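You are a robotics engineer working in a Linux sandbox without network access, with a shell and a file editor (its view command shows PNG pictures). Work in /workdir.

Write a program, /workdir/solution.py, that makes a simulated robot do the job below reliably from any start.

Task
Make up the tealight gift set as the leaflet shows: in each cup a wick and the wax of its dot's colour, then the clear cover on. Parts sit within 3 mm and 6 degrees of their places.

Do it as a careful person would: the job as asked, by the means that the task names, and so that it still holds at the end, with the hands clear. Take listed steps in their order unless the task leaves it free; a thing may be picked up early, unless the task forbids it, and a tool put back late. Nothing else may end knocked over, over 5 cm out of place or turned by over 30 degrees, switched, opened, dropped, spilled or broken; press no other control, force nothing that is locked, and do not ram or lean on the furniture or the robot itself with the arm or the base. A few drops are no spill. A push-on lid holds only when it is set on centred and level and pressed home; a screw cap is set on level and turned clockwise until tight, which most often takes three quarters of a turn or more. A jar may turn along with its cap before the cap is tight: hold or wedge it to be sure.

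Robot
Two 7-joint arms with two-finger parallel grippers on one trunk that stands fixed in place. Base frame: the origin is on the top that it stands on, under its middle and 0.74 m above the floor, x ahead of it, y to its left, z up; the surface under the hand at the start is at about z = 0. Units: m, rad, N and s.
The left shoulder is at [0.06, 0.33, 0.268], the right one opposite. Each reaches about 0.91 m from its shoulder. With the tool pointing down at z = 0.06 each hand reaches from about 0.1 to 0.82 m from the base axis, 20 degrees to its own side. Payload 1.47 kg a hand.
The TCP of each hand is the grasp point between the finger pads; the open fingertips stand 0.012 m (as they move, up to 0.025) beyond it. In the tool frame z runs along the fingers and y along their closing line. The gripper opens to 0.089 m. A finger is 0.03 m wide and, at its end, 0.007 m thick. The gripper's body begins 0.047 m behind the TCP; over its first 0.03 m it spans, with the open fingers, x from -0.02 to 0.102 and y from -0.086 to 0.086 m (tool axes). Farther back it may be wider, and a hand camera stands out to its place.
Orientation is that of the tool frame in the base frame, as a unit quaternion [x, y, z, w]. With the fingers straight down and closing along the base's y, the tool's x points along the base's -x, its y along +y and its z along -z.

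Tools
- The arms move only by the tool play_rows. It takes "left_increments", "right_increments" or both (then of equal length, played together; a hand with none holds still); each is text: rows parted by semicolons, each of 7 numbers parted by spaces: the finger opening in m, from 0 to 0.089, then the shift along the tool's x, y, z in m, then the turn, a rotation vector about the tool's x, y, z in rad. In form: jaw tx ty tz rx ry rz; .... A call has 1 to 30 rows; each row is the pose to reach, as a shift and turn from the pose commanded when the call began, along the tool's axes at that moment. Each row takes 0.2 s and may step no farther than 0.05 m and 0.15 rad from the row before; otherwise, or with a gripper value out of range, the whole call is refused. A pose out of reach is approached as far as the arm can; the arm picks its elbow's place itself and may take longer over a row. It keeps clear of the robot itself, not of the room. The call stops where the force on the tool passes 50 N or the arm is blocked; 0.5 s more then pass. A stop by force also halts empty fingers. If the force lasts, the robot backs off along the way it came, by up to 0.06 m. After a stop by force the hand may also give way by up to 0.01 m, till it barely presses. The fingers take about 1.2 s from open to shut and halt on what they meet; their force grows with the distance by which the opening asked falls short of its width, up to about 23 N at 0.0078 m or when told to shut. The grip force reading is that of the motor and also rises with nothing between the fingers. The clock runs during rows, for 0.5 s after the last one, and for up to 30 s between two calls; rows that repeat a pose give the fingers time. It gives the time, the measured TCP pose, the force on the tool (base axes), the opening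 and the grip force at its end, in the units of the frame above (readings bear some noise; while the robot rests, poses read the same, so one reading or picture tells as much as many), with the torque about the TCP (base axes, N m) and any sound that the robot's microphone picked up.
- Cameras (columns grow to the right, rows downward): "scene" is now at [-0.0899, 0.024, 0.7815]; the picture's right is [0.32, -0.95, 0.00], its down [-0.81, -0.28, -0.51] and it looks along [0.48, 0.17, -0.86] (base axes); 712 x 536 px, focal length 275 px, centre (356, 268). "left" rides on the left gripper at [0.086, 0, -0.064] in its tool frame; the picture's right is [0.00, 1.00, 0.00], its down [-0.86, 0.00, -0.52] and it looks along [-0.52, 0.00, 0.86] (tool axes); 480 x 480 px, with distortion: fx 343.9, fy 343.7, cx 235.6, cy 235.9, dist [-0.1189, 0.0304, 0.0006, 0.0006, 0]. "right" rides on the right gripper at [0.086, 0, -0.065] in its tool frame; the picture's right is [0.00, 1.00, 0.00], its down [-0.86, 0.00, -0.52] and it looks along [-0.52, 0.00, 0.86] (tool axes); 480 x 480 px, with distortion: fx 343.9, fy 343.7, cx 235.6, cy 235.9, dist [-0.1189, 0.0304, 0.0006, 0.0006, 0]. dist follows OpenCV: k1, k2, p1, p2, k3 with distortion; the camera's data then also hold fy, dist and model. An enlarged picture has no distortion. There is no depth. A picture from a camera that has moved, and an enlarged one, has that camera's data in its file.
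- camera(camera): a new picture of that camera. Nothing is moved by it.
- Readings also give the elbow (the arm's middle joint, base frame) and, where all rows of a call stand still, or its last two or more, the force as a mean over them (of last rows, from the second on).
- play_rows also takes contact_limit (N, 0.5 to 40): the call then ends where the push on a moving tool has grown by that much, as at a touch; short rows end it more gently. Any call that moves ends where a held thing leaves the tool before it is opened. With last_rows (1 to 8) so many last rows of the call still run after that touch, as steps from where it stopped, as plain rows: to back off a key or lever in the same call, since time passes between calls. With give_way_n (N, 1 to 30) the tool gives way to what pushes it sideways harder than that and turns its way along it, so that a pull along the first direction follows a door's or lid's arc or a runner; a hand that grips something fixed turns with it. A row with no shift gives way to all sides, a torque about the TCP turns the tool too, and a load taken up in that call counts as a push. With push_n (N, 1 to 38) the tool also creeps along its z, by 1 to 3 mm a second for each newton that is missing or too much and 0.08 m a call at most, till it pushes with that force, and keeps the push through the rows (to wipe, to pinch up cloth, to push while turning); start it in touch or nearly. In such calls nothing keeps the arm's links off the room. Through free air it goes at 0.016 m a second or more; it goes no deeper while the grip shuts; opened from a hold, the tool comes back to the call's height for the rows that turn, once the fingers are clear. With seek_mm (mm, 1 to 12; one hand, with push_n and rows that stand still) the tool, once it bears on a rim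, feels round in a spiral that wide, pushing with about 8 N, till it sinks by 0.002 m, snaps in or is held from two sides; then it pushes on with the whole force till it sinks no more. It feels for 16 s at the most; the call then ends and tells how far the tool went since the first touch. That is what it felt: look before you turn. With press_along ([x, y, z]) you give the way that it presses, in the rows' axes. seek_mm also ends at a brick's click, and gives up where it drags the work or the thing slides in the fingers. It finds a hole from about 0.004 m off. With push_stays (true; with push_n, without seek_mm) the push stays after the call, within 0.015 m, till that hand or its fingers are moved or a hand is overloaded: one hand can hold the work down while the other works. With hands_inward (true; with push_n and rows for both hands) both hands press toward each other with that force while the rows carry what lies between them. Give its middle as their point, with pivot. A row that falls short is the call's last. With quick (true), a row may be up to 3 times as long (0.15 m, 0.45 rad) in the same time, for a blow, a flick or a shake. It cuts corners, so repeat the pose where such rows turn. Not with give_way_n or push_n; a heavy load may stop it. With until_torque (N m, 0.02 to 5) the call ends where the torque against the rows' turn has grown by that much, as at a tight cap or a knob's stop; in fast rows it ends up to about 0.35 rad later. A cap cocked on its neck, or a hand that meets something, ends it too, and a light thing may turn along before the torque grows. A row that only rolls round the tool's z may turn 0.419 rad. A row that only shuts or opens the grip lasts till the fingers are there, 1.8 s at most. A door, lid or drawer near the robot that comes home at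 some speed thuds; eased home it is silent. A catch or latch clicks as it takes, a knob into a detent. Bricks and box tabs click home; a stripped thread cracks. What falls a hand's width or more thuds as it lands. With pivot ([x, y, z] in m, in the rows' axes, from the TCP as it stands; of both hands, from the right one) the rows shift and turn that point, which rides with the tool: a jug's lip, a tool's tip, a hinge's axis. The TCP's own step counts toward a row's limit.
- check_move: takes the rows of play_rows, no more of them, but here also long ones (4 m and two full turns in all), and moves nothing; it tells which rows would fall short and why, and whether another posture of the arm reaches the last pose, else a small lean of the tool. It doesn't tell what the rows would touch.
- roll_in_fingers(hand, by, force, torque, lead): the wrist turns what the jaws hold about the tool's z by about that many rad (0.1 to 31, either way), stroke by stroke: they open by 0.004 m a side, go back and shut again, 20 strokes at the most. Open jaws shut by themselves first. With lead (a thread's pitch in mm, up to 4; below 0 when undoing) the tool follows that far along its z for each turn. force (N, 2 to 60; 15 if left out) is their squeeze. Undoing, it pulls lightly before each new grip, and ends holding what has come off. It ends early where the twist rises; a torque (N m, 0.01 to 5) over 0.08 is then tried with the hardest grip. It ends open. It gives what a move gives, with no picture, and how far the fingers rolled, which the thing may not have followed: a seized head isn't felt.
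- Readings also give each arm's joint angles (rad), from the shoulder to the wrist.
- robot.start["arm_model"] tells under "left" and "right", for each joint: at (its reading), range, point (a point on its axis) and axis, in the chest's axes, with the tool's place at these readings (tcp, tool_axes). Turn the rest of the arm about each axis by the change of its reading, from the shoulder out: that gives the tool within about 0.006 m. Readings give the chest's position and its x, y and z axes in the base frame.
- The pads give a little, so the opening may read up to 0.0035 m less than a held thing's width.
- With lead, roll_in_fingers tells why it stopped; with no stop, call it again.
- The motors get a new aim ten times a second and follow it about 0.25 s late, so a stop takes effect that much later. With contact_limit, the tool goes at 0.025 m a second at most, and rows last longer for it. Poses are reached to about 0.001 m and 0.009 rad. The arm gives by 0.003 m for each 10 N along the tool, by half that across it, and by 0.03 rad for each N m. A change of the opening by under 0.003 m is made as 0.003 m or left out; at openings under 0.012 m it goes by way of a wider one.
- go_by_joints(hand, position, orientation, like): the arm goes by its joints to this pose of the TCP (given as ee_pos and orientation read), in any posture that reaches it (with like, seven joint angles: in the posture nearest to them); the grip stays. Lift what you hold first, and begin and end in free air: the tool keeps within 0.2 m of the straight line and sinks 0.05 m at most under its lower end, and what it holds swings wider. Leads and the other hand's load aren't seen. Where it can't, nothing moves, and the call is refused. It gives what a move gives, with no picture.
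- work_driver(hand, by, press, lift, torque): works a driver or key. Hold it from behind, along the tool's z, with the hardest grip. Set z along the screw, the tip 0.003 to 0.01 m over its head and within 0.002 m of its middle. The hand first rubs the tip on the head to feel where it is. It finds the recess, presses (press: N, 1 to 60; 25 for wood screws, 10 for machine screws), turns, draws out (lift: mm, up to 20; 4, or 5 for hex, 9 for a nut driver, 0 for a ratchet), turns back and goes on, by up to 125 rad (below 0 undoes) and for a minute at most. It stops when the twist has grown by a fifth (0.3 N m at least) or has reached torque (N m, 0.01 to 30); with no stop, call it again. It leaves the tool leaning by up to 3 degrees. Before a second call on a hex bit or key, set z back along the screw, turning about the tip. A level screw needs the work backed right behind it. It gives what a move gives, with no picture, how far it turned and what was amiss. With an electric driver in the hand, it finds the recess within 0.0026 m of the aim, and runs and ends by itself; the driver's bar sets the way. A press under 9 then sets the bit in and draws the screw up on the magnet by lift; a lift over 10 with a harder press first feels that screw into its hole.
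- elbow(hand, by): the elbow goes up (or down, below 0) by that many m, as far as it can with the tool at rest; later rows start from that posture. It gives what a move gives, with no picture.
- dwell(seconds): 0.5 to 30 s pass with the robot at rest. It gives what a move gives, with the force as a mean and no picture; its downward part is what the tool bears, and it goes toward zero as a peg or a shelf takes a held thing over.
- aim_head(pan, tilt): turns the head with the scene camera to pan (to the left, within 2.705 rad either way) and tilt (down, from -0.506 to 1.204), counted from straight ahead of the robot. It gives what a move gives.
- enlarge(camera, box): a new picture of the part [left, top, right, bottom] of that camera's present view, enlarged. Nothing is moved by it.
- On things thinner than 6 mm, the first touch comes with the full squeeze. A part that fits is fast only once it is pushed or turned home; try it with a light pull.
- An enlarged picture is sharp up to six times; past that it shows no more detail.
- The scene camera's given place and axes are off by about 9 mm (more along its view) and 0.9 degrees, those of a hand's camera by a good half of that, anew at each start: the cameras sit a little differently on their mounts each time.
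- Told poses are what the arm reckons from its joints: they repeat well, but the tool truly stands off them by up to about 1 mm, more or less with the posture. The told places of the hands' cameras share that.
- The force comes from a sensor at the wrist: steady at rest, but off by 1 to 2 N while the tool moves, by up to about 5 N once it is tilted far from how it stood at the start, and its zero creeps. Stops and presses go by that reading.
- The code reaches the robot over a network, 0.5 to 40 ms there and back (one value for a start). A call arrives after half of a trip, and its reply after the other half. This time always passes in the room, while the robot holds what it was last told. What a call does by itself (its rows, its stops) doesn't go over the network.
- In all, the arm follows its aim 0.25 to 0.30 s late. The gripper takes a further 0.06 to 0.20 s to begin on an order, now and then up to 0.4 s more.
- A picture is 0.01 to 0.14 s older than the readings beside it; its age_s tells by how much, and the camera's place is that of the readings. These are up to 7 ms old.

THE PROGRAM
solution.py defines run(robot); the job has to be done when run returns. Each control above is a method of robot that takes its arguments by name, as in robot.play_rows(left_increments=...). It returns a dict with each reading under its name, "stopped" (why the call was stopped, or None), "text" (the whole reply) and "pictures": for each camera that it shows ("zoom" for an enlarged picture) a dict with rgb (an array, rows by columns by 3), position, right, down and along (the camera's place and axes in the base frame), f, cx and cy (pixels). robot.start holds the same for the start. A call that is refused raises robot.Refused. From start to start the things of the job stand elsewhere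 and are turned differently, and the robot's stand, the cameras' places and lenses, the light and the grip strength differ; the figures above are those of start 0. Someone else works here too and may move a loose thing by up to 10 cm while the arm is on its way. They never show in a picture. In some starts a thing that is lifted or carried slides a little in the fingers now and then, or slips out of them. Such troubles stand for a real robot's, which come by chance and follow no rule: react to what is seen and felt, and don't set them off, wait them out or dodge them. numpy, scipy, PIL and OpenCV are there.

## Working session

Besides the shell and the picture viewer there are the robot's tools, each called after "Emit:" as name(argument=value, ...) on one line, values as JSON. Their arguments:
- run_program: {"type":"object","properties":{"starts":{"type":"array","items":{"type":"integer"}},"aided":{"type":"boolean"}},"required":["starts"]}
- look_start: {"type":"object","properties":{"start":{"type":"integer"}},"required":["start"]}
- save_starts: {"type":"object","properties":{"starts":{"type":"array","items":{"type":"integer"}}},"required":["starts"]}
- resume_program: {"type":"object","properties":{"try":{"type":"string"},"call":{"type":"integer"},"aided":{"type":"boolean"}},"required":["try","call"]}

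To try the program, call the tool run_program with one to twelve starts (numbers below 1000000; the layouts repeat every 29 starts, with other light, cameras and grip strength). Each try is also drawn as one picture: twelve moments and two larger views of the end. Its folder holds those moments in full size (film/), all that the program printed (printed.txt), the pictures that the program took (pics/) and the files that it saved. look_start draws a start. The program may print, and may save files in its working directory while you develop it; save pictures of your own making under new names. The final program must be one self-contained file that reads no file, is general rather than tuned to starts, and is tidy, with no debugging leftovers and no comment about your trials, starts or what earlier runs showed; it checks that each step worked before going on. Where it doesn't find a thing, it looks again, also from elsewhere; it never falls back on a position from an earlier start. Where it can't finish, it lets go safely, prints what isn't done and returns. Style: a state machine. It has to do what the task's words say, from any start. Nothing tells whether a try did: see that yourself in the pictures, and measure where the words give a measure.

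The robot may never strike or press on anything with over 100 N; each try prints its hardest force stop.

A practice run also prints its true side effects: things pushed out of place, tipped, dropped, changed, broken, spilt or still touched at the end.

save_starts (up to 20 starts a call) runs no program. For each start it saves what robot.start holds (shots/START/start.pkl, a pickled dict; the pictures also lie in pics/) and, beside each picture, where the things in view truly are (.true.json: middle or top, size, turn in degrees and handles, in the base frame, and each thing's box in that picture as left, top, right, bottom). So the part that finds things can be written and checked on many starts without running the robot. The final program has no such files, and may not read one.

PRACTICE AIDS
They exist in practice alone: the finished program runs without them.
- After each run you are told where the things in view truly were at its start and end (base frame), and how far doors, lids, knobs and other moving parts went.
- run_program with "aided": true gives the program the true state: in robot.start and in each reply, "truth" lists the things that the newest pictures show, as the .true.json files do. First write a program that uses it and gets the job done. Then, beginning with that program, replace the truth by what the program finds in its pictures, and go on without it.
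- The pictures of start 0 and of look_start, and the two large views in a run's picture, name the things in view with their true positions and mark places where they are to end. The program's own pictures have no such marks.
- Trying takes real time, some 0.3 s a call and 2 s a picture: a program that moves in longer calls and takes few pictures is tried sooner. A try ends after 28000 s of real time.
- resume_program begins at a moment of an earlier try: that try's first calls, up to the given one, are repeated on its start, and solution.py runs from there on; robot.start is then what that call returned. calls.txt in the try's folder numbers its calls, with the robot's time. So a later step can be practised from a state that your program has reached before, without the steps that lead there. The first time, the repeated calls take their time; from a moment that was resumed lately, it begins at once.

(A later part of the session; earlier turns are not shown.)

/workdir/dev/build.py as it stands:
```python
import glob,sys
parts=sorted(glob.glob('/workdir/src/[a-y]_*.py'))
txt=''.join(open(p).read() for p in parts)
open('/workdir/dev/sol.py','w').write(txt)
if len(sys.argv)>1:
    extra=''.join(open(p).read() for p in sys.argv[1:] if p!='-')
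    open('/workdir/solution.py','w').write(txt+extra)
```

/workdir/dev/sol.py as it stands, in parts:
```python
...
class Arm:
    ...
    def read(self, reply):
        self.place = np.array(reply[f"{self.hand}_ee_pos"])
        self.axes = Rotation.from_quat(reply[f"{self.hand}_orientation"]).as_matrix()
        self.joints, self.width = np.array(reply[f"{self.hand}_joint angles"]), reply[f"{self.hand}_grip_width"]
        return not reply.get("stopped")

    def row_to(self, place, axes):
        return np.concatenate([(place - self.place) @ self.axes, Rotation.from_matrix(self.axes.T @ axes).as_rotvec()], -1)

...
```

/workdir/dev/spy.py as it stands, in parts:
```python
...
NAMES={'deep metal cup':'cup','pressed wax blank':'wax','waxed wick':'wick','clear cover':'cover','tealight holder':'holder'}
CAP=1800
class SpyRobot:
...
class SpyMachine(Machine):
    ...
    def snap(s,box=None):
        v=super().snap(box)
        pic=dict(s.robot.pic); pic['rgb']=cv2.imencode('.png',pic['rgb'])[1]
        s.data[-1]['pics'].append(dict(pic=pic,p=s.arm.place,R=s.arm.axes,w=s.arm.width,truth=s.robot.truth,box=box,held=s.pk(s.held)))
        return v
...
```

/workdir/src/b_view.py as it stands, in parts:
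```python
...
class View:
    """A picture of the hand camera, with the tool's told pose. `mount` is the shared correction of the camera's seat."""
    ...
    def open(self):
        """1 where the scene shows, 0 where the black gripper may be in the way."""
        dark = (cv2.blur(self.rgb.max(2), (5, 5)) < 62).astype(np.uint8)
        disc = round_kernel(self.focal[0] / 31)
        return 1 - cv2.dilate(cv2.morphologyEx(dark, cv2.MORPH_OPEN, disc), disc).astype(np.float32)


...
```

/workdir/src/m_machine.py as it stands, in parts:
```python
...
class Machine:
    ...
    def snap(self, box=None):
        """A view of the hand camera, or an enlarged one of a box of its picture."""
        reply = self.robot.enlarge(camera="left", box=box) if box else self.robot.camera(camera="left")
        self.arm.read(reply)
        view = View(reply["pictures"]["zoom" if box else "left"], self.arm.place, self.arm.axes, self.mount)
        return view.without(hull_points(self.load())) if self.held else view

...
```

Emit:
run_program(starts=[116,117,118,119,120,121,122,123,124,125,126,127], aided=true)

```text
start 116: the program crashed; ended at 12 s after 8 calls; force stops 0; side effects: none; picture: runs/011_start116/film.png
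truly, at the start (base frame, m): tealight holder middle [0.266, 0.274, 0.012], turned -171.0 degrees; deep metal cup middle [0.265, 0.42, 0.019], turned -14.0 degrees; pressed wax blank middle [0.384, -0.086, 0.021], turned -100.0 degrees; deep metal cup middle [0.284, 0.508, 0.019], turned 86.0 degrees; pressed wax blank middle [0.238, -0.067, 0.021], turned 110.0 degrees; deep metal cup middle [0.398, 0.39, 0.019], turned -88.0 degrees; waxed wick middle [0.443, 0.575, 0.028], turned -38.0 degrees; pressed wax blank middle [0.32, -0.075, 0.021], turned 90.0 degrees; deep metal cup middle [0.376, 0.465, 0.019], turned -48.0 degrees; pressed wax blank middle [0.279, 0.083, 0.021], turned -61.0 degrees; clear cover middle [0.407, 0.074, 0.032], turned 96.0 degrees; wax board middle [0.325, -0.035, 0.005], turned -90.0 degrees; gift set leaflet middle [0.59, 0.192, 0.133], turned -87.0 degrees; folded teal t-shirt middle [0.379, -0.329, 0.029], turned -89.0 degrees; folded teal t-shirt middle [0.396, -0.324, 0.009], turned -91.0 degrees; cup board middle [0.334, 0.502, 0.005], turned -94.0 degrees
truly, at the end (base frame, m): tealight holder middle [0.266, 0.274, 0.012], turned -171.0 degrees; deep metal cup middle [0.265, 0.42, 0.019], turned -14.0 degrees; pressed wax blank middle [0.384, -0.086, 0.021], turned -100.0 degrees; deep metal cup middle [0.284, 0.508, 0.019], turned 86.0 degrees; pressed wax blank middle [0.238, -0.067, 0.021], turned 110.0 degrees; deep metal cup middle [0.398, 0.39, 0.019], turned -88.0 degrees; pressed wax blank middle [0.32, -0.075, 0.021], turned 90.0 degrees; deep metal cup middle [0.376, 0.465, 0.019], turned -48.0 degrees; pressed wax blank middle [0.279, 0.083, 0.021], turned -61.0 degrees; clear cover middle [0.407, 0.074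, 0.032], turned 96.0 degrees; wax board middle [0.325, -0.035, 0.005], turned -90.0 degrees; folded teal t-shirt middle [0.379, -0.329, 0.029], turned -89.0 degrees; folded teal t-shirt middle [0.396, -0.324, 0.009], turned -91.0 degrees; gift set leaflet middle [0.59, 0.192, 0.133], turned -87.0 degrees
Traceback (most recent call last):
  File "solution.py", line 1963, in run
    try: m.run()
         ~~~~~^^
  File "solution.py", line 1562, in run
    state = state()
  File "solution.py", line 1925, in g
    try: r=f(*a)
           ~^^^^
  File "solution.py", line 1678, in survey
    self.sweep.append(self.view_from(pose))
                      ~~~~~~~~~~~~~~^^^^^^
  File "solution.py", line 1622, in view_from
    return self.snap()
           ~~~~~~~~~^^
  File "solution.py", line 1942, in snap
    v=super().snap(box)
  File "solution.py", line 1602, in snap
    self.arm.read(reply)
    ~~~~~~~~~~~~~^^^^^^^
  File "solution.py", line 1141, in read
    self.place = np.array(reply[f"{self.hand}_ee_pos"])
                          ~~~~~^^^^^^^^^^^^^^^^^^^^^^^
KeyError: 'left_ee_pos'

start 117: the program crashed; ended at 12 s after 8 calls; force stops 0; side effects: none; picture: runs/011_start117/film.png
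truly, at the start (base frame, m): tealight holder middle [0.248, 0.122, 0.012], turned -6.0 degrees; deep metal cup middle [0.252, 0.238, 0.019], turned 148.0 degrees; pressed wax blank middle [0.261, -0.175, 0.021], turned 175.0 degrees; deep metal cup middle [0.244, 0.363, 0.019], turned 167.0 degrees; pressed wax blank middle [0.316, -0.208, 0.021], turned 95.0 degrees; deep metal cup middle [0.344, 0.371, 0.019], turned 139.0 degrees; waxed wick middle [0.467, 0.295, 0.004], turned -65.0 degrees; pressed wax blank middle [0.299, -0.057, 0.019], turned -130.0 degrees; deep metal cup middle [0.416, 0.342, 0.019], turned 99.0 degrees; pressed wax blank middle [0.387, -0.03, 0.012], turned -37.0 degrees; clear cover middle [0.401, -0.185, 0.032], turned -90.0 degrees; wax board middle [0.325, -0.185, 0.005], turned -90.0 degrees; gift set leaflet middle [0.606, 0.092, 0.133], turned -89.0 degrees; folded teal t-shirt middle [0.379, -0.479, 0.029], turned -89.0 degrees; folded teal t-shirt middle [0.396, -0.474, 0.009], turned -91.0 degrees; cup board middle [0.325, 0.345, 0.005], turned -90.0 degrees
truly, at the end (base frame, m): tealight holder middle [0.248, 0.122, 0.012], turned -6.0 degrees; deep metal cup middle [0.252, 0.238, 0.019], turned 148.0 degrees; pressed wax blank middle [0.261, -0.175, 0.021], turned 175.0 degrees; deep metal cup middle [0.244, 0.363, 0.019], turned 167.0 degrees; pressed wax blank middle [0.316, -0.208, 0.021], turned 95.0 degrees; deep metal cup middle [0.344, 0.371, 0.019], turned 139.0 degrees; pressed wax blank middle [0.299, -0.057, 0.019], turned -130.0 degrees; deep metal cup middle [0.416, 0.342, 0.019], turned 99.0 degrees; pressed wax blank middle [0.387, -0.03, 0.012], turned -37.0 degrees; clear cover middle [0.401, -0.185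, 0.032], turned -90.0 degrees; wax board middle [0.325, -0.185, 0.005], turned -90.0 degrees; gift set leaflet middle [0.606, 0.092, 0.133], turned -89.0 degrees; folded teal t-shirt middle [0.379, -0.479, 0.029], turned -89.0 degrees; folded teal t-shirt middle [0.396, -0.474, 0.009], turned -91.0 degrees
Traceback (most recent call last):
  File "solution.py", line 1963, in run
    try: m.run()
         ~~~~~^^
  File "solution.py", line 1562, in run
    state = state()
  File "solution.py", line 1925, in g
    try: r=f(*a)
           ~^^^^
  File "solution.py", line 1678, in survey
    self.sweep.append(self.view_from(pose))
                      ~~~~~~~~~~~~~~^^^^^^
  File "solution.py", line 1622, in view_from
    return self.snap()
           ~~~~~~~~~^^
  File "solution.py", line 1942, in snap
    v=super().snap(box)
  File "solution.py", line 1602, in snap
    self.arm.read(reply)
    ~~~~~~~~~~~~~^^^^^^^
  File "solution.py", line 1141, in read
    self.place = np.array(reply[f"{self.hand}_ee_pos"])
                          ~~~~~^^^^^^^^^^^^^^^^^^^^^^^
KeyError: 'left_ee_pos'

start 118: the program crashed; ended at 11 s after 6 calls; force stops 0; side effects: none; picture: runs/011_start118/film.png
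truly, at the start (base frame, m): tealight holder middle [0.25, 0.185, 0.012], turned 105.0 degrees; deep metal cup middle [0.232, 0.367, 0.019], turned -57.0 degrees; pressed wax blank middle [0.268, -0.055, 0.021], turned 104.0 degrees; deep metal cup middle [0.353, 0.307, 0.01], turned -177.0 degrees; pressed wax blank middle [0.266, 0.012, 0.021], turned 139.0 degrees; deep metal cup middle [0.313, 0.378, 0.019], turned 63.0 degrees; pressed wax blank middle [0.32, -0.125, 0.021], turned 90.0 degrees; deep metal cup middle [0.365, 0.448, 0.019], turned 90.0 degrees; waxed wick middle [0.319, 0.517, 0.028], turned -142.0 degrees; pressed wax blank middle [0.434, 0.054, 0.016], turned 94.0 degrees; clear cover middle [0.401, -0.085, 0.032], turned -90.0 degrees; gift set leaflet middle [0.589, 0.257, 0.133], turned -88.0 degrees; wax board middle [0.325, -0.085, 0.005], turned -90.0 degrees; cup board middle [0.325, 0.445, 0.005], turned -90.0 degrees; folded teal t-shirt middle [0.379, -0.379, 0.029], turned -89.0 degrees; folded teal t-shirt middle [0.396, -0.374, 0.009], turned -91.0 degrees
truly, at the end (base frame, m): tealight holder middle [0.25, 0.185, 0.012], turned 105.0 degrees; waxed wick middle [0.219, 0.54, 0.028], turned 90.0 degrees; pressed wax blank middle [0.268, -0.055, 0.021], turned 104.0 degrees; deep metal cup middle [0.353, 0.307, 0.01], turned -177.0 degrees; pressed wax blank middle [0.266, 0.012, 0.021], turned 139.0 degrees; deep metal cup middle [0.313, 0.378, 0.019], turned 63.0 degrees; pressed wax blank middle [0.32, -0.125, 0.021], turned 90.0 degrees; waxed wick middle [0.319, 0.517, 0.028], turned -142.0 degrees; pressed wax blank middle [0.434, 0.054, 0.016], turned 94.0 degrees; clear cover middle [0.401, -0.085, 0.032], turned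 -90.0 degrees; teal t-shirt middle [0.323, 0.734, 0.05], its own corners (two of the hem, then the upper outer ends) [[0.423, 0.691, 0.006], [0.39, 0.709, 0.005], [0.42, 0.774, 0.035], [0.42, 0.759, 0.008]], the middle of its top edge [0.265, 0.756, 0.082], 12% lying open; washing basket middle [0.32, 0.74, 0.043], turned -90.0 degrees; cup board middle [0.325, 0.445, 0.005], turned -90.0 degrees
Traceback (most recent call last):
  File "solution.py", line 1963, in run
    try: m.run()
         ~~~~~^^
  File "solution.py", line 1562, in run
    state = state()
  File "solution.py", line 1925, in g
    try: r=f(*a)
           ~^^^^
  File "solution.py", line 1678, in survey
    self.sweep.append(self.view_from(pose))
                      ~~~~~~~~~~~~~~^^^^^^
  File "solution.py", line 1622, in view_from
    return self.snap()
           ~~~~~~~~~^^
  File "solution.py", line 1942, in snap
    v=super().snap(box)
  File "solution.py", line 1602, in snap
    self.arm.read(reply)
    ~~~~~~~~~~~~~^^^^^^^
  File "solution.py", line 1141, in read
    self.place = np.array(reply[f"{self.hand}_ee_pos"])
                          ~~~~~^^^^^^^^^^^^^^^^^^^^^^^
KeyError: 'left_ee_pos'

start 119: the program crashed; ended at 14 s after 8 calls; force stops 0; side effects: none; picture: runs/011_start119/film.png
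truly, at the start (base frame, m): tealight holder middle [0.29, 0.075, 0.012], turned -159.0 degrees; deep metal cup middle [0.397, 0.35, 0.019], turned 147.0 degrees; pressed wax blank middle [0.328, -0.13, 0.021], turned 81.0 degrees; deep metal cup middle [0.235, 0.247, 0.019], turned -148.0 degrees; pressed wax blank middle [0.241, -0.202, 0.021], turned 55.0 degrees; deep metal cup middle [0.221, 0.376, 0.019], turned 56.0 degrees; pressed wax blank middle [0.318, -0.221, 0.021], turned 90.0 degrees; deep metal cup middle [0.428, 0.23, 0.017], turned 161.0 degrees; pressed wax blank middle [0.226, -0.08, 0.021], turned 119.0 degrees; clear cover middle [0.399, -0.18, 0.032], turned -90.0 degrees; gift set leaflet middle [0.592, 0.108, 0.133], turned -97.0 degrees; folded teal t-shirt middle [0.379, -0.479, 0.029], turned -89.0 degrees; wax board middle [0.323, -0.181, 0.005], turned -90.0 degrees; folded teal t-shirt middle [0.396, -0.474, 0.009], turned -91.0 degrees
truly, at the end (base frame, m): tealight holder middle [0.29, 0.075, 0.012], turned -159.0 degrees; deep metal cup middle [0.397, 0.35, 0.019], turned 147.0 degrees; pressed wax blank middle [0.328, -0.13, 0.021], turned 81.0 degrees; deep metal cup middle [0.235, 0.247, 0.019], turned -148.0 degrees; pressed wax blank middle [0.241, -0.202, 0.021], turned 55.0 degrees; deep metal cup middle [0.221, 0.376, 0.019], turned 56.0 degrees; pressed wax blank middle [0.318, -0.221, 0.021], turned 90.0 degrees; deep metal cup middle [0.428, 0.23, 0.017], turned 161.0 degrees; pressed wax blank middle [0.226, -0.08, 0.021], turned 119.0 degrees; clear cover middle [0.399, -0.18, 0.032], turned -90.0 degrees; wax board middle [0.323, -0.181, 0.005], turned -90.0 degrees; gift set leaflet middle [0.592, 0.108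, 0.133], turned -97.0 degrees; folded teal t-shirt middle [0.379, -0.479, 0.029], turned -89.0 degrees; folded teal t-shirt middle [0.396, -0.474, 0.009], turned -91.0 degrees
Traceback (most recent call last):
  File "solution.py", line 1963, in run
    try: m.run()
         ~~~~~^^
  File "solution.py", line 1562, in run
    state = state()
  File "solution.py", line 1925, in g
    try: r=f(*a)
           ~^^^^
  File "solution.py", line 1678, in survey
    self.sweep.append(self.view_from(pose))
                      ~~~~~~~~~~~~~~^^^^^^
  File "solution.py", line 1622, in view_from
    return self.snap()
           ~~~~~~~~~^^
  File "solution.py", line 1942, in snap
    v=super().snap(box)
  File "solution.py", line 1602, in snap
    self.arm.read(reply)
    ~~~~~~~~~~~~~^^^^^^^
  File "solution.py", line 1141, in read
    self.place = np.array(reply[f"{self.hand}_ee_pos"])
                          ~~~~~^^^^^^^^^^^^^^^^^^^^^^^
KeyError: 'left_ee_pos'

start 120: the program crashed; ended at 13 s after 8 calls; force stops 0; side effects: none; picture: runs/011_start120/film.png
truly, at the start (base frame, m): tealight holder middle [0.278, 0.197, 0.012], turned -90.0 degrees; deep metal cup middle [0.287, 0.348, 0.019], turned -102.0 degrees; pressed wax blank middle [0.242, -0.031, 0.021], turned -90.0 degrees; deep metal cup middle [0.333, 0.461, 0.019], turned -22.0 degrees; waxed wick middle [0.443, 0.557, 0.019], turned 106.0 degrees; pressed wax blank middle [0.257, -0.103, 0.021], turned -154.0 degrees; deep metal cup middle [0.413, 0.303, 0.01], turned -146.0 degrees; waxed wick middle [0.428, 0.521, 0.028], turned -3.0 degrees; pressed wax blank middle [0.32, -0.125, 0.021], turned 90.0 degrees; deep metal cup middle [0.403, 0.435, 0.019], turned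 92.0 degrees; waxed wick middle [0.369, 0.574, 0.016], turned 158.0 degrees; pressed wax blank middle [0.326, 0.046, 0.017], turned 170.0 degrees; clear cover middle [0.401, -0.085, 0.032], turned -90.0 degrees; wax board middle [0.325, -0.085, 0.005], turned -90.0 degrees; gift set leaflet middle [0.596, 0.112, 0.133], turned -89.0 degrees; cup board middle [0.325, 0.445, 0.005], turned -90.0 degrees
truly, at the end (base frame, m): tealight holder middle [0.278, 0.197, 0.012], turned -90.0 degrees; deep metal cup middle [0.287, 0.348, 0.019], turned -102.0 degrees; waxed wick middle [0.25, 0.52, 0.028], turned 90.0 degrees; pressed wax blank middle [0.242, -0.031, 0.021], turned -90.0 degrees; deep metal cup middle [0.333, 0.461, 0.019], turned -22.0 degrees; waxed wick middle [0.443, 0.557, 0.019], turned 106.0 degrees; pressed wax blank middle [0.257, -0.103, 0.021], turned -154.0 degrees; deep metal cup middle [0.413, 0.303, 0.01], turned -146.0 degrees; waxed wick middle [0.428, 0.521, 0.028], turned -3.0 degrees; pressed wax blank middle [0.32, -0.125, 0.021], turned 90.0 degrees; deep metal cup middle [0.403, 0.435, 0.019], turned 92.0 degrees; pressed wax blank middle [0.326, 0.046, 0.017], turned 170.0 degrees; clear cover middle [0.401, -0.085, 0.032], turned -90.0 degrees; teal t-shirt middle [0.323, 0.734, 0.05], its own corners (two of the hem, then the upper outer ends) [[0.422, 0.691, 0.006], [0.39, 0.71, 0.005], [0.42, 0.774, 0.035], [0.42, 0.759, 0.008]], the middle of its top edge [0.264, 0.756, 0.082], 12% lying open; washing basket middle [0.32, 0.74, 0.043], turned -90.0 degrees; cup board middle [0.325, 0.445, 0.005], turned -90.0 degrees
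Traceback (most recent call last):
  File "solution.py", line 1963, in run
    try: m.run()
         ~~~~~^^
  File "solution.py", line 1562, in run
    state = state()
  File "solution.py", line 1925, in g
    try: r=f(*a)
           ~^^^^
  File "solution.py", line 1678, in survey
    self.sweep.append(self.view_from(pose))
                      ~~~~~~~~~~~~~~^^^^^^
  File "solution.py", line 1622, in view_from
    return self.snap()
           ~~~~~~~~~^^
  File "solution.py", line 1942, in snap
    v=super().snap(box)
  File "solution.py", line 1602, in snap
    self.arm.read(reply)
    ~~~~~~~~~~~~~^^^^^^^
  File "solution.py", line 1141, in read
    self.place = np.array(reply[f"{self.hand}_ee_pos"])
                          ~~~~~^^^^^^^^^^^^^^^^^^^^^^^
KeyError: 'left_ee_pos'

start 121: the program crashed; ended at 12 s after 8 calls; force stops 0; side effects: none; picture: runs/011_start121/film.png
truly, at the start (base frame, m): tealight holder middle [0.323, 0.173, 0.012], turned 159.0 degrees; deep metal cup middle [0.272, 0.308, 0.01], turned -138.0 degrees; pressed wax blank middle [0.322, -0.066, 0.021], turned 90.0 degrees; deep metal cup middle [0.421, 0.302, 0.01], turned -53.0 degrees; waxed wick middle [0.3, 0.52, 0.028], turned 90.0 degrees; pressed wax blank middle [0.288, 0.043, 0.018], turned -69.0 degrees; deep metal cup middle [0.244, 0.393, 0.019], turned 56.0 degrees; waxed wick middle [0.465, 0.396, 0.004], turned -63.0 degrees; pressed wax blank middle [0.259, -0.119, 0.021], turned -154.0 degrees; deep metal cup middle [0.355, 0.458, 0.019], turned -35.0 degrees; waxed wick middle [0.444, 0.56, 0.019], turned -180.0 degrees; pressed wax blank middle [0.26, -0.054, 0.021], turned -115.0 degrees; clear cover middle [0.401, -0.085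, 0.032], turned -90.0 degrees; wax board middle [0.325, -0.085, 0.005], turned -90.0 degrees; gift set leaflet middle [0.59, 0.233, 0.133], turned -97.0 degrees; folded teal t-shirt middle [0.379, -0.379, 0.029], turned -89.0 degrees
truly, at the end (base frame, m): tealight holder middle [0.323, 0.173, 0.012], turned 159.0 degrees; deep metal cup middle [0.272, 0.308, 0.01], turned -138.0 degrees; waxed wick middle [0.225, 0.535, 0.028], turned -54.0 degrees; pressed wax blank middle [0.322, -0.066, 0.021], turned 90.0 degrees; deep metal cup middle [0.421, 0.302, 0.01], turned -53.0 degrees; waxed wick middle [0.3, 0.52, 0.028], turned 90.0 degrees; pressed wax blank middle [0.288, 0.043, 0.018], turned -69.0 degrees; pressed wax blank middle [0.259, -0.119, 0.021], turned -154.0 degrees; waxed wick middle [0.444, 0.56, 0.019], turned -180.0 degrees; pressed wax blank middle [0.26, -0.054, 0.021], turned -115.0 degrees; clear cover middle [0.401, -0.085, 0.032], turned -90.0 degrees; teal t-shirt middle [0.323, 0.734, 0.05], its own corners (two of the hem, then the upper outer ends) [[0.422, 0.691, 0.006], [0.39, 0.71, 0.005], [0.42, 0.774, 0.035], [0.42, 0.759, 0.008]], the middle of its top edge [0.264, 0.756, 0.082], 12% lying open; washing basket middle [0.32, 0.74, 0.043], turned -90.0 degrees; cup board middle [0.325, 0.445, 0.005], turned -90.0 degrees
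Traceback (most recent call last):
  File "solution.py", line 1963, in run
    try: m.run()
         ~~~~~^^
  File "solution.py", line 1562, in run
    state = state()
  File "solution.py", line 1925, in g
    try: r=f(*a)
           ~^^^^
  File "solution.py", line 1678, in survey
    self.sweep.append(self.view_from(pose))
                      ~~~~~~~~~~~~~~^^^^^^
  File "solution.py", line 1622, in view_from
    return self.snap()
           ~~~~~~~~~^^
  File "solution.py", line 1942, in snap
    v=super().snap(box)
  File "solution.py", line 1602, in snap
    self.arm.read(reply)
    ~~~~~~~~~~~~~^^^^^^^
  File "solution.py", line 1141, in read
    self.place = np.array(reply[f"{self.hand}_ee_pos"])
                          ~~~~~^^^^^^^^^^^^^^^^^^^^^^^
KeyError: 'left_ee_pos'

start 122: the program crashed; ended at 13 s after 8 calls; force stops 0; side effects: none; picture: runs/011_start122/film.png
truly, at the start (base frame, m): tealight holder middle [0.31, 0.193, 0.012], turned -161.0 degrees; deep metal cup middle [0.217, 0.348, 0.019], turned 141.0 degrees; pressed wax blank middle [0.238, -0.054, 0.021], turned 100.0 degrees; deep metal cup middle [0.434, 0.438, 0.019], turned -106.0 degrees; pressed wax blank middle [0.25, -0.125, 0.021], turned 90.0 degrees; deep metal cup middle [0.395, 0.347, 0.019], turned -94.0 degrees; pressed wax blank middle [0.323, 0.045, 0.018], turned -7.0 degrees; deep metal cup middle [0.333, 0.444, 0.019], turned -130.0 degrees; pressed wax blank middle [0.223, 0.017, 0.021], turned -132.0 degrees; clear cover middle [0.401, -0.085, 0.032], turned -90.0 degrees; gift set leaflet middle [0.579, 0.136, 0.133], turned -93.0 degrees; wax board middle [0.325, -0.085, 0.005], turned -90.0 degrees; cup board middle [0.325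, 0.445, 0.005], turned -90.0 degrees; folded teal t-shirt middle [0.379, -0.379, 0.029], turned -89.0 degrees; folded teal t-shirt middle [0.396, -0.374, 0.009], turned -91.0 degrees
truly, at the end (base frame, m): tealight holder middle [0.31, 0.193, 0.012], turned -161.0 degrees; deep metal cup middle [0.217, 0.348, 0.019], turned 141.0 degrees; pressed wax blank middle [0.238, -0.054, 0.021], turned 100.0 degrees; deep metal cup middle [0.434, 0.438, 0.019], turned -106.0 degrees; pressed wax blank middle [0.25, -0.125, 0.021], turned 90.0 degrees; deep metal cup middle [0.395, 0.347, 0.019], turned -94.0 degrees; pressed wax blank middle [0.323, 0.045, 0.018], turned -7.0 degrees; deep metal cup middle [0.333, 0.444, 0.019], turned -130.0 degrees; pressed wax blank middle [0.223, 0.017, 0.021], turned -132.0 degrees; clear cover middle [0.401, -0.085, 0.032], turned -90.0 degrees; wax board middle [0.325, -0.085, 0.005], turned -90.0 degrees; folded teal t-shirt middle [0.379, -0.379, 0.029], turned -89.0 degrees; folded teal t-shirt middle [0.396, -0.374, 0.009], turned -91.0 degrees; gift set leaflet middle [0.579, 0.136, 0.133], turned -93.0 degrees
Traceback (most recent call last):
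  File "solution.py", line 1963, in run
    try: m.run()
         ~~~~~^^
  File "solution.py", line 1562, in run
    state = state()
  File "solution.py", line 1925, in g
    try: r=f(*a)
           ~^^^^
  File "solution.py", line 1678, in survey
    self.sweep.append(self.view_from(pose))
                      ~~~~~~~~~~~~~~^^^^^^
  File "solution.py", line 1622, in view_from
    return self.snap()
           ~~~~~~~~~^^
  File "solution.py", line 1942, in snap
    v=super().snap(box)
  File "solution.py", line 1602, in snap
    self.arm.read(reply)
    ~~~~~~~~~~~~~^^^^^^^
  File "solution.py", line 1141, in read
    self.place = np.array(reply[f"{self.hand}_ee_pos"])
                          ~~~~~^^^^^^^^^^^^^^^^^^^^^^^
KeyError: 'left_ee_pos'

start 123: the program crashed; ended at 12 s after 8 calls; force stops 0; side effects: none; picture: runs/011_start123/film.png
truly, at the start (base frame, m): tealight holder middle [0.247, 0.232, 0.012], turned 162.0 degrees; deep metal cup middle [0.343, 0.396, 0.019], turned -107.0 degrees; waxed wick middle [0.413, 0.554, 0.028], turned -103.0 degrees; pressed wax blank middle [0.238, 0.075, 0.012], turned -14.0 degrees; deep metal cup middle [0.238, 0.452, 0.019], turned 170.0 degrees; waxed wick middle [0.3, 0.554, 0.028], turned 43.0 degrees; pressed wax blank middle [0.313, 0.016, 0.021], turned 173.0 degrees; deep metal cup middle [0.365, 0.464, 0.019], turned 104.0 degrees; waxed wick middle [0.246, 0.553, 0.028], turned 133.0 degrees; pressed wax blank middle [0.316, -0.08, 0.021], turned 178.0 degrees; deep metal cup middle [0.428, 0.343, 0.019], turned 111.0 degrees; waxed wick middle [0.445, 0.484, 0.019], turned -33.0 degrees; pressed wax blank middle [0.237, -0.081, 0.021], turned -102.0 degrees; clear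 cover middle [0.401, -0.085, 0.032], turned -90.0 degrees; gift set leaflet middle [0.592, 0.113, 0.133], turned -85.0 degrees; wax board middle [0.325, -0.085, 0.005], turned -90.0 degrees
truly, at the end (base frame, m): tealight holder middle [0.247, 0.232, 0.012], turned 162.0 degrees; deep metal cup middle [0.343, 0.396, 0.019], turned -107.0 degrees; waxed wick middle [0.413, 0.554, 0.028], turned -103.0 degrees; pressed wax blank middle [0.238, 0.075, 0.012], turned -14.0 degrees; waxed wick middle [0.3, 0.554, 0.028], turned 43.0 degrees; pressed wax blank middle [0.313, 0.016, 0.021], turned 173.0 degrees; waxed wick middle [0.246, 0.553, 0.028], turned 133.0 degrees; pressed wax blank middle [0.316, -0.08, 0.021], turned 178.0 degrees; deep metal cup middle [0.428, 0.343, 0.019], turned 111.0 degrees; pressed wax blank middle [0.237, -0.081, 0.021], turned -102.0 degrees; clear cover middle [0.401, -0.085, 0.032], turned -90.0 degrees; teal t-shirt middle [0.323, 0.734, 0.05], its own corners (two of the hem, then the upper outer ends) [[0.422, 0.691, 0.006], [0.39, 0.71, 0.005], [0.42, 0.774, 0.035], [0.42, 0.759, 0.008]], the middle of its top edge [0.264, 0.756, 0.082], 12% lying open; washing basket middle [0.32, 0.74, 0.043], turned -90.0 degrees; cup board middle [0.325, 0.445, 0.005], turned -90.0 degrees
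Traceback (most recent call last):
  File "solution.py", line 1963, in run
    try: m.run()
         ~~~~~^^
  File "solution.py", line 1562, in run
    state = state()
  File "solution.py", line 1925, in g
    try: r=f(*a)
           ~^^^^
  File "solution.py", line 1678, in survey
    self.sweep.append(self.view_from(pose))
                      ~~~~~~~~~~~~~~^^^^^^
  File "solution.py", line 1622, in view_from
    return self.snap()
           ~~~~~~~~~^^
  File "solution.py", line 1942, in snap
    v=super().snap(box)
  File "solution.py", line 1602, in snap
    self.arm.read(reply)
    ~~~~~~~~~~~~~^^^^^^^
  File "solution.py", line 1141, in read
    self.place = np.array(reply[f"{self.hand}_ee_pos"])
                          ~~~~~^^^^^^^^^^^^^^^^^^^^^^^
KeyError: 'left_ee_pos'

start 124: the program crashed; ended at 13 s after 8 calls; force stops 0; side effects: none; picture: runs/011_start124/film.png
truly, at the start (base frame, m): tealight holder middle [0.343, 0.151, 0.012], turned 42.0 degrees; deep metal cup middle [0.292, 0.377, 0.019], turned -84.0 degrees; waxed wick middle [0.289, 0.537, 0.028], turned 79.0 degrees; pressed wax blank middle [0.285, 0.011, 0.021], turned 1.0 degrees; deep metal cup middle [0.377, 0.302, 0.01], turned -93.0 degrees; pressed wax blank middle [0.25, -0.125, 0.021], turned 90.0 degrees; deep metal cup middle [0.279, 0.444, 0.019], turned 92.0 degrees; pressed wax blank middle [0.32, -0.125, 0.021], turned 90.0 degrees; deep metal cup middle [0.369, 0.453, 0.019], turned 85.0 degrees; waxed wick middle [0.441, 0.34, 0.019], turned 107.0 degrees; pressed wax blank middle [0.315, -0.06, 0.021], turned -143.0 degrees; clear cover middle [0.401, -0.085, 0.032], turned -90.0 degrees; gift set leaflet middle [0.584, 0.196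, 0.133], turned -89.0 degrees; wax board middle [0.325, -0.085, 0.005], turned -90.0 degrees; folded teal t-shirt middle [0.379, -0.379, 0.029], turned -89.0 degrees; folded teal t-shirt middle [0.396, -0.374, 0.009], turned -91.0 degrees
truly, at the end (base frame, m): tealight holder middle [0.343, 0.151, 0.012], turned 42.0 degrees; deep metal cup middle [0.292, 0.377, 0.019], turned -84.0 degrees; pressed wax blank middle [0.285, 0.011, 0.021], turned 1.0 degrees; deep metal cup middle [0.377, 0.302, 0.01], turned -93.0 degrees; pressed wax blank middle [0.25, -0.125, 0.021], turned 90.0 degrees; deep metal cup middle [0.279, 0.444, 0.019], turned 92.0 degrees; pressed wax blank middle [0.32, -0.125, 0.021], turned 90.0 degrees; deep metal cup middle [0.369, 0.453, 0.019], turned 85.0 degrees; pressed wax blank middle [0.315, -0.06, 0.021], turned -143.0 degrees; clear cover middle [0.401, -0.085, 0.032], turned -90.0 degrees; wax board middle [0.325, -0.085, 0.005], turned -90.0 degrees; folded teal t-shirt middle [0.379, -0.379, 0.029], turned -89.0 degrees; folded teal t-shirt middle [0.396, -0.374, 0.009], turned -91.0 degrees; gift set leaflet middle [0.584, 0.196, 0.133], turned -89.0 degrees
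Traceback (most recent call last):
  File "solution.py", line 1963, in run
    try: m.run()
         ~~~~~^^
  File "solution.py", line 1562, in run
    state = state()
  File "solution.py", line 1925, in g
    try: r=f(*a)
           ~^^^^
  File "solution.py", line 1678, in survey
    self.sweep.append(self.view_from(pose))
                      ~~~~~~~~~~~~~~^^^^^^
  File "solution.py", line 1622, in view_from
    return self.snap()
           ~~~~~~~~~^^
  File "solution.py", line 1942, in snap
    v=super().snap(box)
  File "solution.py", line 1602, in snap
    self.arm.read(reply)
    ~~~~~~~~~~~~~^^^^^^^
  File "solution.py", line 1141, in read
    self.place = np.array(reply[f"{self.hand}_ee_pos"])
                          ~~~~~^^^^^^^^^^^^^^^^^^^^^^^
KeyError: 'left_ee_pos'

start 125: the program crashed; ended at 12 s after 8 calls; force stops 0; side effects: none; picture: runs/011_start125/film.png
truly, at the start (base frame, m): tealight holder middle [0.297, 0.11, 0.012], turned -93.0 degrees; deep metal cup middle [0.385, 0.208, 0.01], turned -96.0 degrees; pressed wax blank middle [0.322, -0.035, 0.017], turned -50.0 degrees; deep metal cup middle [0.263, 0.262, 0.019], turned 68.0 degrees; pressed wax blank middle [0.26, -0.203, 0.021], turned 87.0 degrees; deep metal cup middle [0.434, 0.364, 0.019], turned -179.0 degrees; pressed wax blank middle [0.431, -0.042, 0.018], turned -87.0 degrees; deep metal cup middle [0.391, 0.299, 0.019], turned 155.0 degrees; waxed wick middle [0.427, 0.433, 0.028], turned 91.0 degrees; pressed wax blank middle [0.244, -0.076, 0.021], turned 105.0 degrees; clear cover middle [0.406, -0.21, 0.032], turned 2.0 degrees; gift set leaflet middle [0.594, 0.114, 0.133], turned -97.0 degrees; wax board middle [0.337, -0.167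, 0.005], turned -93.0 degrees; cup board middle [0.325, 0.345, 0.005], turned -90.0 degrees; folded teal t-shirt middle [0.379, -0.479, 0.029], turned -89.0 degrees; folded teal t-shirt middle [0.396, -0.474, 0.009], turned -91.0 degrees
truly, at the end (base frame, m): tealight holder middle [0.297, 0.11, 0.012], turned -93.0 degrees; deep metal cup middle [0.385, 0.208, 0.01], turned -96.0 degrees; pressed wax blank middle [0.322, -0.035, 0.017], turned -50.0 degrees; deep metal cup middle [0.263, 0.262, 0.019], turned 68.0 degrees; pressed wax blank middle [0.26, -0.203, 0.021], turned 87.0 degrees; deep metal cup middle [0.434, 0.364, 0.019], turned -179.0 degrees; pressed wax blank middle [0.431, -0.042, 0.018], turned -87.0 degrees; deep metal cup middle [0.391, 0.299, 0.019], turned 155.0 degrees; pressed wax blank middle [0.244, -0.076, 0.021], turned 105.0 degrees; clear cover middle [0.406, -0.21, 0.032], turned 2.0 degrees; wax board middle [0.337, -0.167, 0.005], turned -93.0 degrees; gift set leaflet middle [0.594, 0.114, 0.133], turned -97.0 degrees; folded teal t-shirt middle [0.379, -0.479, 0.029], turned -89.0 degrees; folded teal t-shirt middle [0.396, -0.474, 0.009], turned -91.0 degrees
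Traceback (most recent call last):
  File "solution.py", line 1963, in run
    try: m.run()
         ~~~~~^^
  File "solution.py", line 1562, in run
    state = state()
  File "solution.py", line 1925, in g
    try: r=f(*a)
           ~^^^^
  File "solution.py", line 1678, in survey
    self.sweep.append(self.view_from(pose))
                      ~~~~~~~~~~~~~~^^^^^^
  File "solution.py", line 1622, in view_from
    return self.snap()
           ~~~~~~~~~^^
  File "solution.py", line 1942, in snap
    v=super().snap(box)
  File "solution.py", line 1602, in snap
    self.arm.read(reply)
    ~~~~~~~~~~~~~^^^^^^^
  File "solution.py", line 1141, in read
    self.place = np.array(reply[f"{self.hand}_ee_pos"])
                          ~~~~~^^^^^^^^^^^^^^^^^^^^^^^
KeyError: 'left_ee_pos'

start 126: the program crashed; ended at 23 s after 10 calls; force stops 0; side effects: none; picture: runs/011_start126/film.png
truly, at the start (base frame, m): tealight holder middle [0.193, 0.194, 0.012], turned 167.0 degrees; waxed wick middle [0.359, 0.571, 0.028], turned 179.0 degrees; pressed wax blank middle [0.269, 0.014, 0.021], turned 90.0 degrees; deep metal cup middle [0.252, 0.461, 0.019], turned -137.0 degrees; pressed wax blank middle [0.271, -0.048, 0.021], turned -30.0 degrees; pressed wax blank middle [0.265, 0.086, 0.021], turned -12.0 degrees; deep metal cup middle [0.344, 0.481, 0.019], turned -166.0 degrees; pressed wax blank middle [0.19, 0.041, 0.021], turned -168.0 degrees; clear cover middle [0.35, -0.026, 0.032], turned -90.0 degrees; gift set leaflet middle [0.529, 0.275, 0.133], turned -92.0 degrees; folded teal t-shirt middle [0.329, -0.329, 0.029], turned -89.0 degrees; folded teal t-shirt middle [0.346, -0.324, 0.009], turned -91.0 degrees; cup board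 middle [0.275, 0.495, 0.005], turned -90.0 degrees
truly, at the end (base frame, m): tealight holder middle [0.193, 0.194, 0.012], turned 167.0 degrees; deep metal cup middle [0.167, 0.378, 0.016], turned -125.0 degrees; waxed wick middle [0.359, 0.571, 0.028], turned 179.0 degrees; pressed wax blank middle [0.269, 0.014, 0.021], turned 90.0 degrees; deep metal cup middle [0.252, 0.461, 0.019], turned -137.0 degrees; waxed wick middle [0.375, 0.613, 0.019], turned 77.0 degrees; pressed wax blank middle [0.271, -0.048, 0.021], turned -30.0 degrees; deep metal cup middle [0.19, 0.516, 0.019], turned 178.0 degrees; waxed wick middle [0.22, 0.6, 0.028], turned 164.0 degrees; pressed wax blank middle [0.265, 0.086, 0.021], turned -12.0 degrees; deep metal cup middle [0.344, 0.481, 0.019], turned -166.0 degrees; waxed wick middle [0.255, 0.625, 0.017], turned -68.0 degrees; pressed wax blank middle [0.19, 0.041, 0.021], turned -168.0 degrees; clear cover middle [0.35, -0.026, 0.032], turned -90.0 degrees; teal t-shirt middle [0.273, 0.784, 0.05], its own corners (two of the hem, then the upper outer ends) [[0.373, 0.741, 0.006], [0.34, 0.759, 0.005], [0.37, 0.824, 0.035], [0.37, 0.809, 0.008]], the middle of its top edge [0.215, 0.806, 0.082], 12% lying open; washing basket middle [0.27, 0.79, 0.043], turned -90.0 degrees
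Traceback (most recent call last):
  File "solution.py", line 1963, in run
    try: m.run()
         ~~~~~^^
  File "solution.py", line 1562, in run
    state = state()
  File "solution.py", line 1925, in g
    try: r=f(*a)
           ~^^^^
  File "solution.py", line 1678, in survey
    self.sweep.append(self.view_from(pose))
                      ~~~~~~~~~~~~~~^^^^^^
  File "solution.py", line 1622, in view_from
    return self.snap()
           ~~~~~~~~~^^
  File "solution.py", line 1942, in snap
    v=super().snap(box)
  File "solution.py", line 1602, in snap
    self.arm.read(reply)
    ~~~~~~~~~~~~~^^^^^^^
  File "solution.py", line 1141, in read
    self.place = np.array(reply[f"{self.hand}_ee_pos"])
                          ~~~~~^^^^^^^^^^^^^^^^^^^^^^^
KeyError: 'left_ee_pos'

start 127: the program crashed; ended at 13 s after 8 calls; force stops 0; side effects: none; picture: runs/011_start127/film.png
truly, at the start (base frame, m): tealight holder middle [0.244, 0.238, 0.012], turned -84.0 degrees; deep metal cup middle [0.195, 0.419, 0.019], turned 86.0 degrees; waxed wick middle [0.422, 0.462, 0.004], turned -95.0 degrees; pressed wax blank middle [0.262, 0.093, 0.019], turned 89.0 degrees; deep metal cup middle [0.254, 0.56, 0.019], turned -134.0 degrees; waxed wick middle [0.39, 0.554, 0.028], turned -67.0 degrees; pressed wax blank middle [0.2, -0.075, 0.021], turned 90.0 degrees; deep metal cup middle [0.37, 0.374, 0.015], turned -151.0 degrees; pressed wax blank middle [0.27, -0.075, 0.021], turned 90.0 degrees; deep metal cup middle [0.347, 0.536, 0.019], turned -42.0 degrees; waxed wick middle [0.394, 0.588, 0.028], turned -36.0 degrees; pressed wax blank middle [0.175, -0.01, 0.021], turned 84.0 degrees; clear cover middle [0.34, 0.047, 0.032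], turned 89.0 degrees; gift set leaflet middle [0.537, 0.282, 0.133], turned -96.0 degrees; folded teal t-shirt middle [0.329, -0.329, 0.029], turned -89.0 degrees; folded teal t-shirt middle [0.346, -0.324, 0.009], turned -91.0 degrees
truly, at the end (base frame, m): tealight holder middle [0.244, 0.238, 0.012], turned -84.0 degrees; deep metal cup middle [0.195, 0.419, 0.019], turned 86.0 degrees; pressed wax blank middle [0.262, 0.093, 0.019], turned 89.0 degrees; deep metal cup middle [0.254, 0.56, 0.019], turned -134.0 degrees; waxed wick middle [0.39, 0.554, 0.028], turned -67.0 degrees; pressed wax blank middle [0.2, -0.075, 0.021], turned 90.0 degrees; deep metal cup middle [0.37, 0.374, 0.015], turned -151.0 degrees; waxed wick middle [0.32, 0.595, 0.028], turned 46.0 degrees; pressed wax blank middle [0.27, -0.075, 0.021], turned 90.0 degrees; deep metal cup middle [0.347, 0.536, 0.019], turned -42.0 degrees; waxed wick middle [0.394, 0.588, 0.028], turned -36.0 degrees; pressed wax blank middle [0.175, -0.01, 0.021], turned 84.0 degrees; clear cover middle [0.34, 0.047, 0.032], turned 89.0 degrees; teal t-shirt middle [0.273, 0.784, 0.05], its own corners (two of the hem, then the upper outer ends) [[0.373, 0.741, 0.006], [0.34, 0.759, 0.005], [0.37, 0.824, 0.035], [0.37, 0.809, 0.008]], the middle of its top edge [0.215, 0.806, 0.082], 12% lying open; washing basket middle [0.27, 0.79, 0.043], turned -90.0 degrees; cup board middle [0.285, 0.501, 0.005], turned -95.0 degrees
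Traceback (most recent call last):
  File "solution.py", line 1963, in run
    try: m.run()
         ~~~~~^^
  File "solution.py", line 1562, in run
    state = state()
  File "solution.py", line 1925, in g
    try: r=f(*a)
           ~^^^^
  File "solution.py", line 1678, in survey
    self.sweep.append(self.view_from(pose))
                      ~~~~~~~~~~~~~~^^^^^^
  File "solution.py", line 1622, in view_from
    return self.snap()
           ~~~~~~~~~^^
  File "solution.py", line 1942, in snap
    v=super().snap(box)
  File "solution.py", line 1602, in snap
    self.arm.read(reply)
    ~~~~~~~~~~~~~^^^^^^^
  File "solution.py", line 1141, in read
    self.place = np.array(reply[f"{self.hand}_ee_pos"])
                          ~~~~~^^^^^^^^^^^^^^^^^^^^^^^
KeyError: 'left_ee_pos'
```

```bash
cd /workdir && rm -rf runs/011_* && python3 - <<'EOF'
def sub(path, old, new, count=1):
    s=open(path).read()
    assert old in s, (path, old)
    open(path,'w').write(s.replace(old,new,count))
sub('src/m_machine.py','''        reply = self.robot.enlarge(camera="left", box=box) if box else self.robot.camera(camera="left")
        self.arm.read(reply)
        view = View(reply["pictures"]["zoom" if box else "left"], self.arm.place, self.arm.axes, self.mount)
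''','''        if box:
            picture = self.robot.enlarge(camera="left", box=box)["pictures"]["zoom"]
        else:
            self.arm.read(self.robot.dwell(seconds=0.5))
            picture = self.robot.camera(camera="left")["pictures"]["left"]
        view = View(picture, self.arm.place, self.arm.axes, self.mount)
''')
sub('dev/spy.py','        v=super().snap(box)\n','        p0,R0=s.arm.place,s.arm.axes; v=super().snap(box); creep=s.arm.row_to(p0,R0)\n')
sub('dev/spy.py','box=box,held=','box=box,creep=creep,held=')
sub('dev/spy.py','CAP=1800','CAP=330')
EOF
python3 dev/build.py dev/spy.py
```

```text
(no output)
```

Emit:
run_program(starts=[116], aided=true)

```text
start 116: the program ran to its end; ended at 260 s after 126 calls; force stops 0; side effects: set cup3 is still touched; picture: runs/012_start116/film.png
truly, at the start (base frame, m): tealight holder middle [0.266, 0.274, 0.012], turned -171.0 degrees; deep metal cup middle [0.265, 0.42, 0.019], turned -14.0 degrees; pressed wax blank middle [0.384, -0.086, 0.021], turned -100.0 degrees; deep metal cup middle [0.284, 0.508, 0.019], turned 86.0 degrees; pressed wax blank middle [0.238, -0.067, 0.021], turned 110.0 degrees; deep metal cup middle [0.398, 0.39, 0.019], turned -88.0 degrees; waxed wick middle [0.443, 0.575, 0.028], turned -38.0 degrees; pressed wax blank middle [0.32, -0.075, 0.021], turned 90.0 degrees; deep metal cup middle [0.376, 0.465, 0.019], turned -48.0 degrees; pressed wax blank middle [0.279, 0.083, 0.021], turned -61.0 degrees; clear cover middle [0.407, 0.074, 0.032], turned 96.0 degrees; wax board middle [0.325, -0.035, 0.005], turned -90.0 degrees; gift set leaflet middle [0.59, 0.192, 0.133], turned -87.0 degrees; folded teal t-shirt middle [0.379, -0.329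, 0.029], turned -89.0 degrees; folded teal t-shirt middle [0.396, -0.324, 0.009], turned -91.0 degrees; cup board middle [0.334, 0.502, 0.005], turned -94.0 degrees
truly, at the end (base frame, m): tealight holder middle [0.266, 0.274, 0.012], turned -171.0 degrees; deep metal cup middle [0.265, 0.42, 0.019], turned -14.0 degrees; pressed wax blank middle [0.384, -0.086, 0.021], turned -100.0 degrees; pressed wax blank middle [0.238, -0.067, 0.021], turned 110.0 degrees; pressed wax blank middle [0.32, -0.075, 0.021], turned 90.0 degrees; deep metal cup middle [0.195, 0.254, 0.069], turned -105.0 degrees; pressed wax blank middle [0.279, 0.083, 0.021], turned -61.0 degrees; clear cover middle [0.407, 0.074, 0.032], turned 96.0 degrees; cup board middle [0.334, 0.502, 0.005], turned -94.0 degrees; wax board middle [0.325, -0.035, 0.005], turned -90.0 degrees; gift set leaflet middle [0.59, 0.192, 0.133], turned -87.0 degrees
the cup at the teal dot: the move was cut short
the cup at the teal dot: the part doesn't go in
CAP
calls 126 real 347
```

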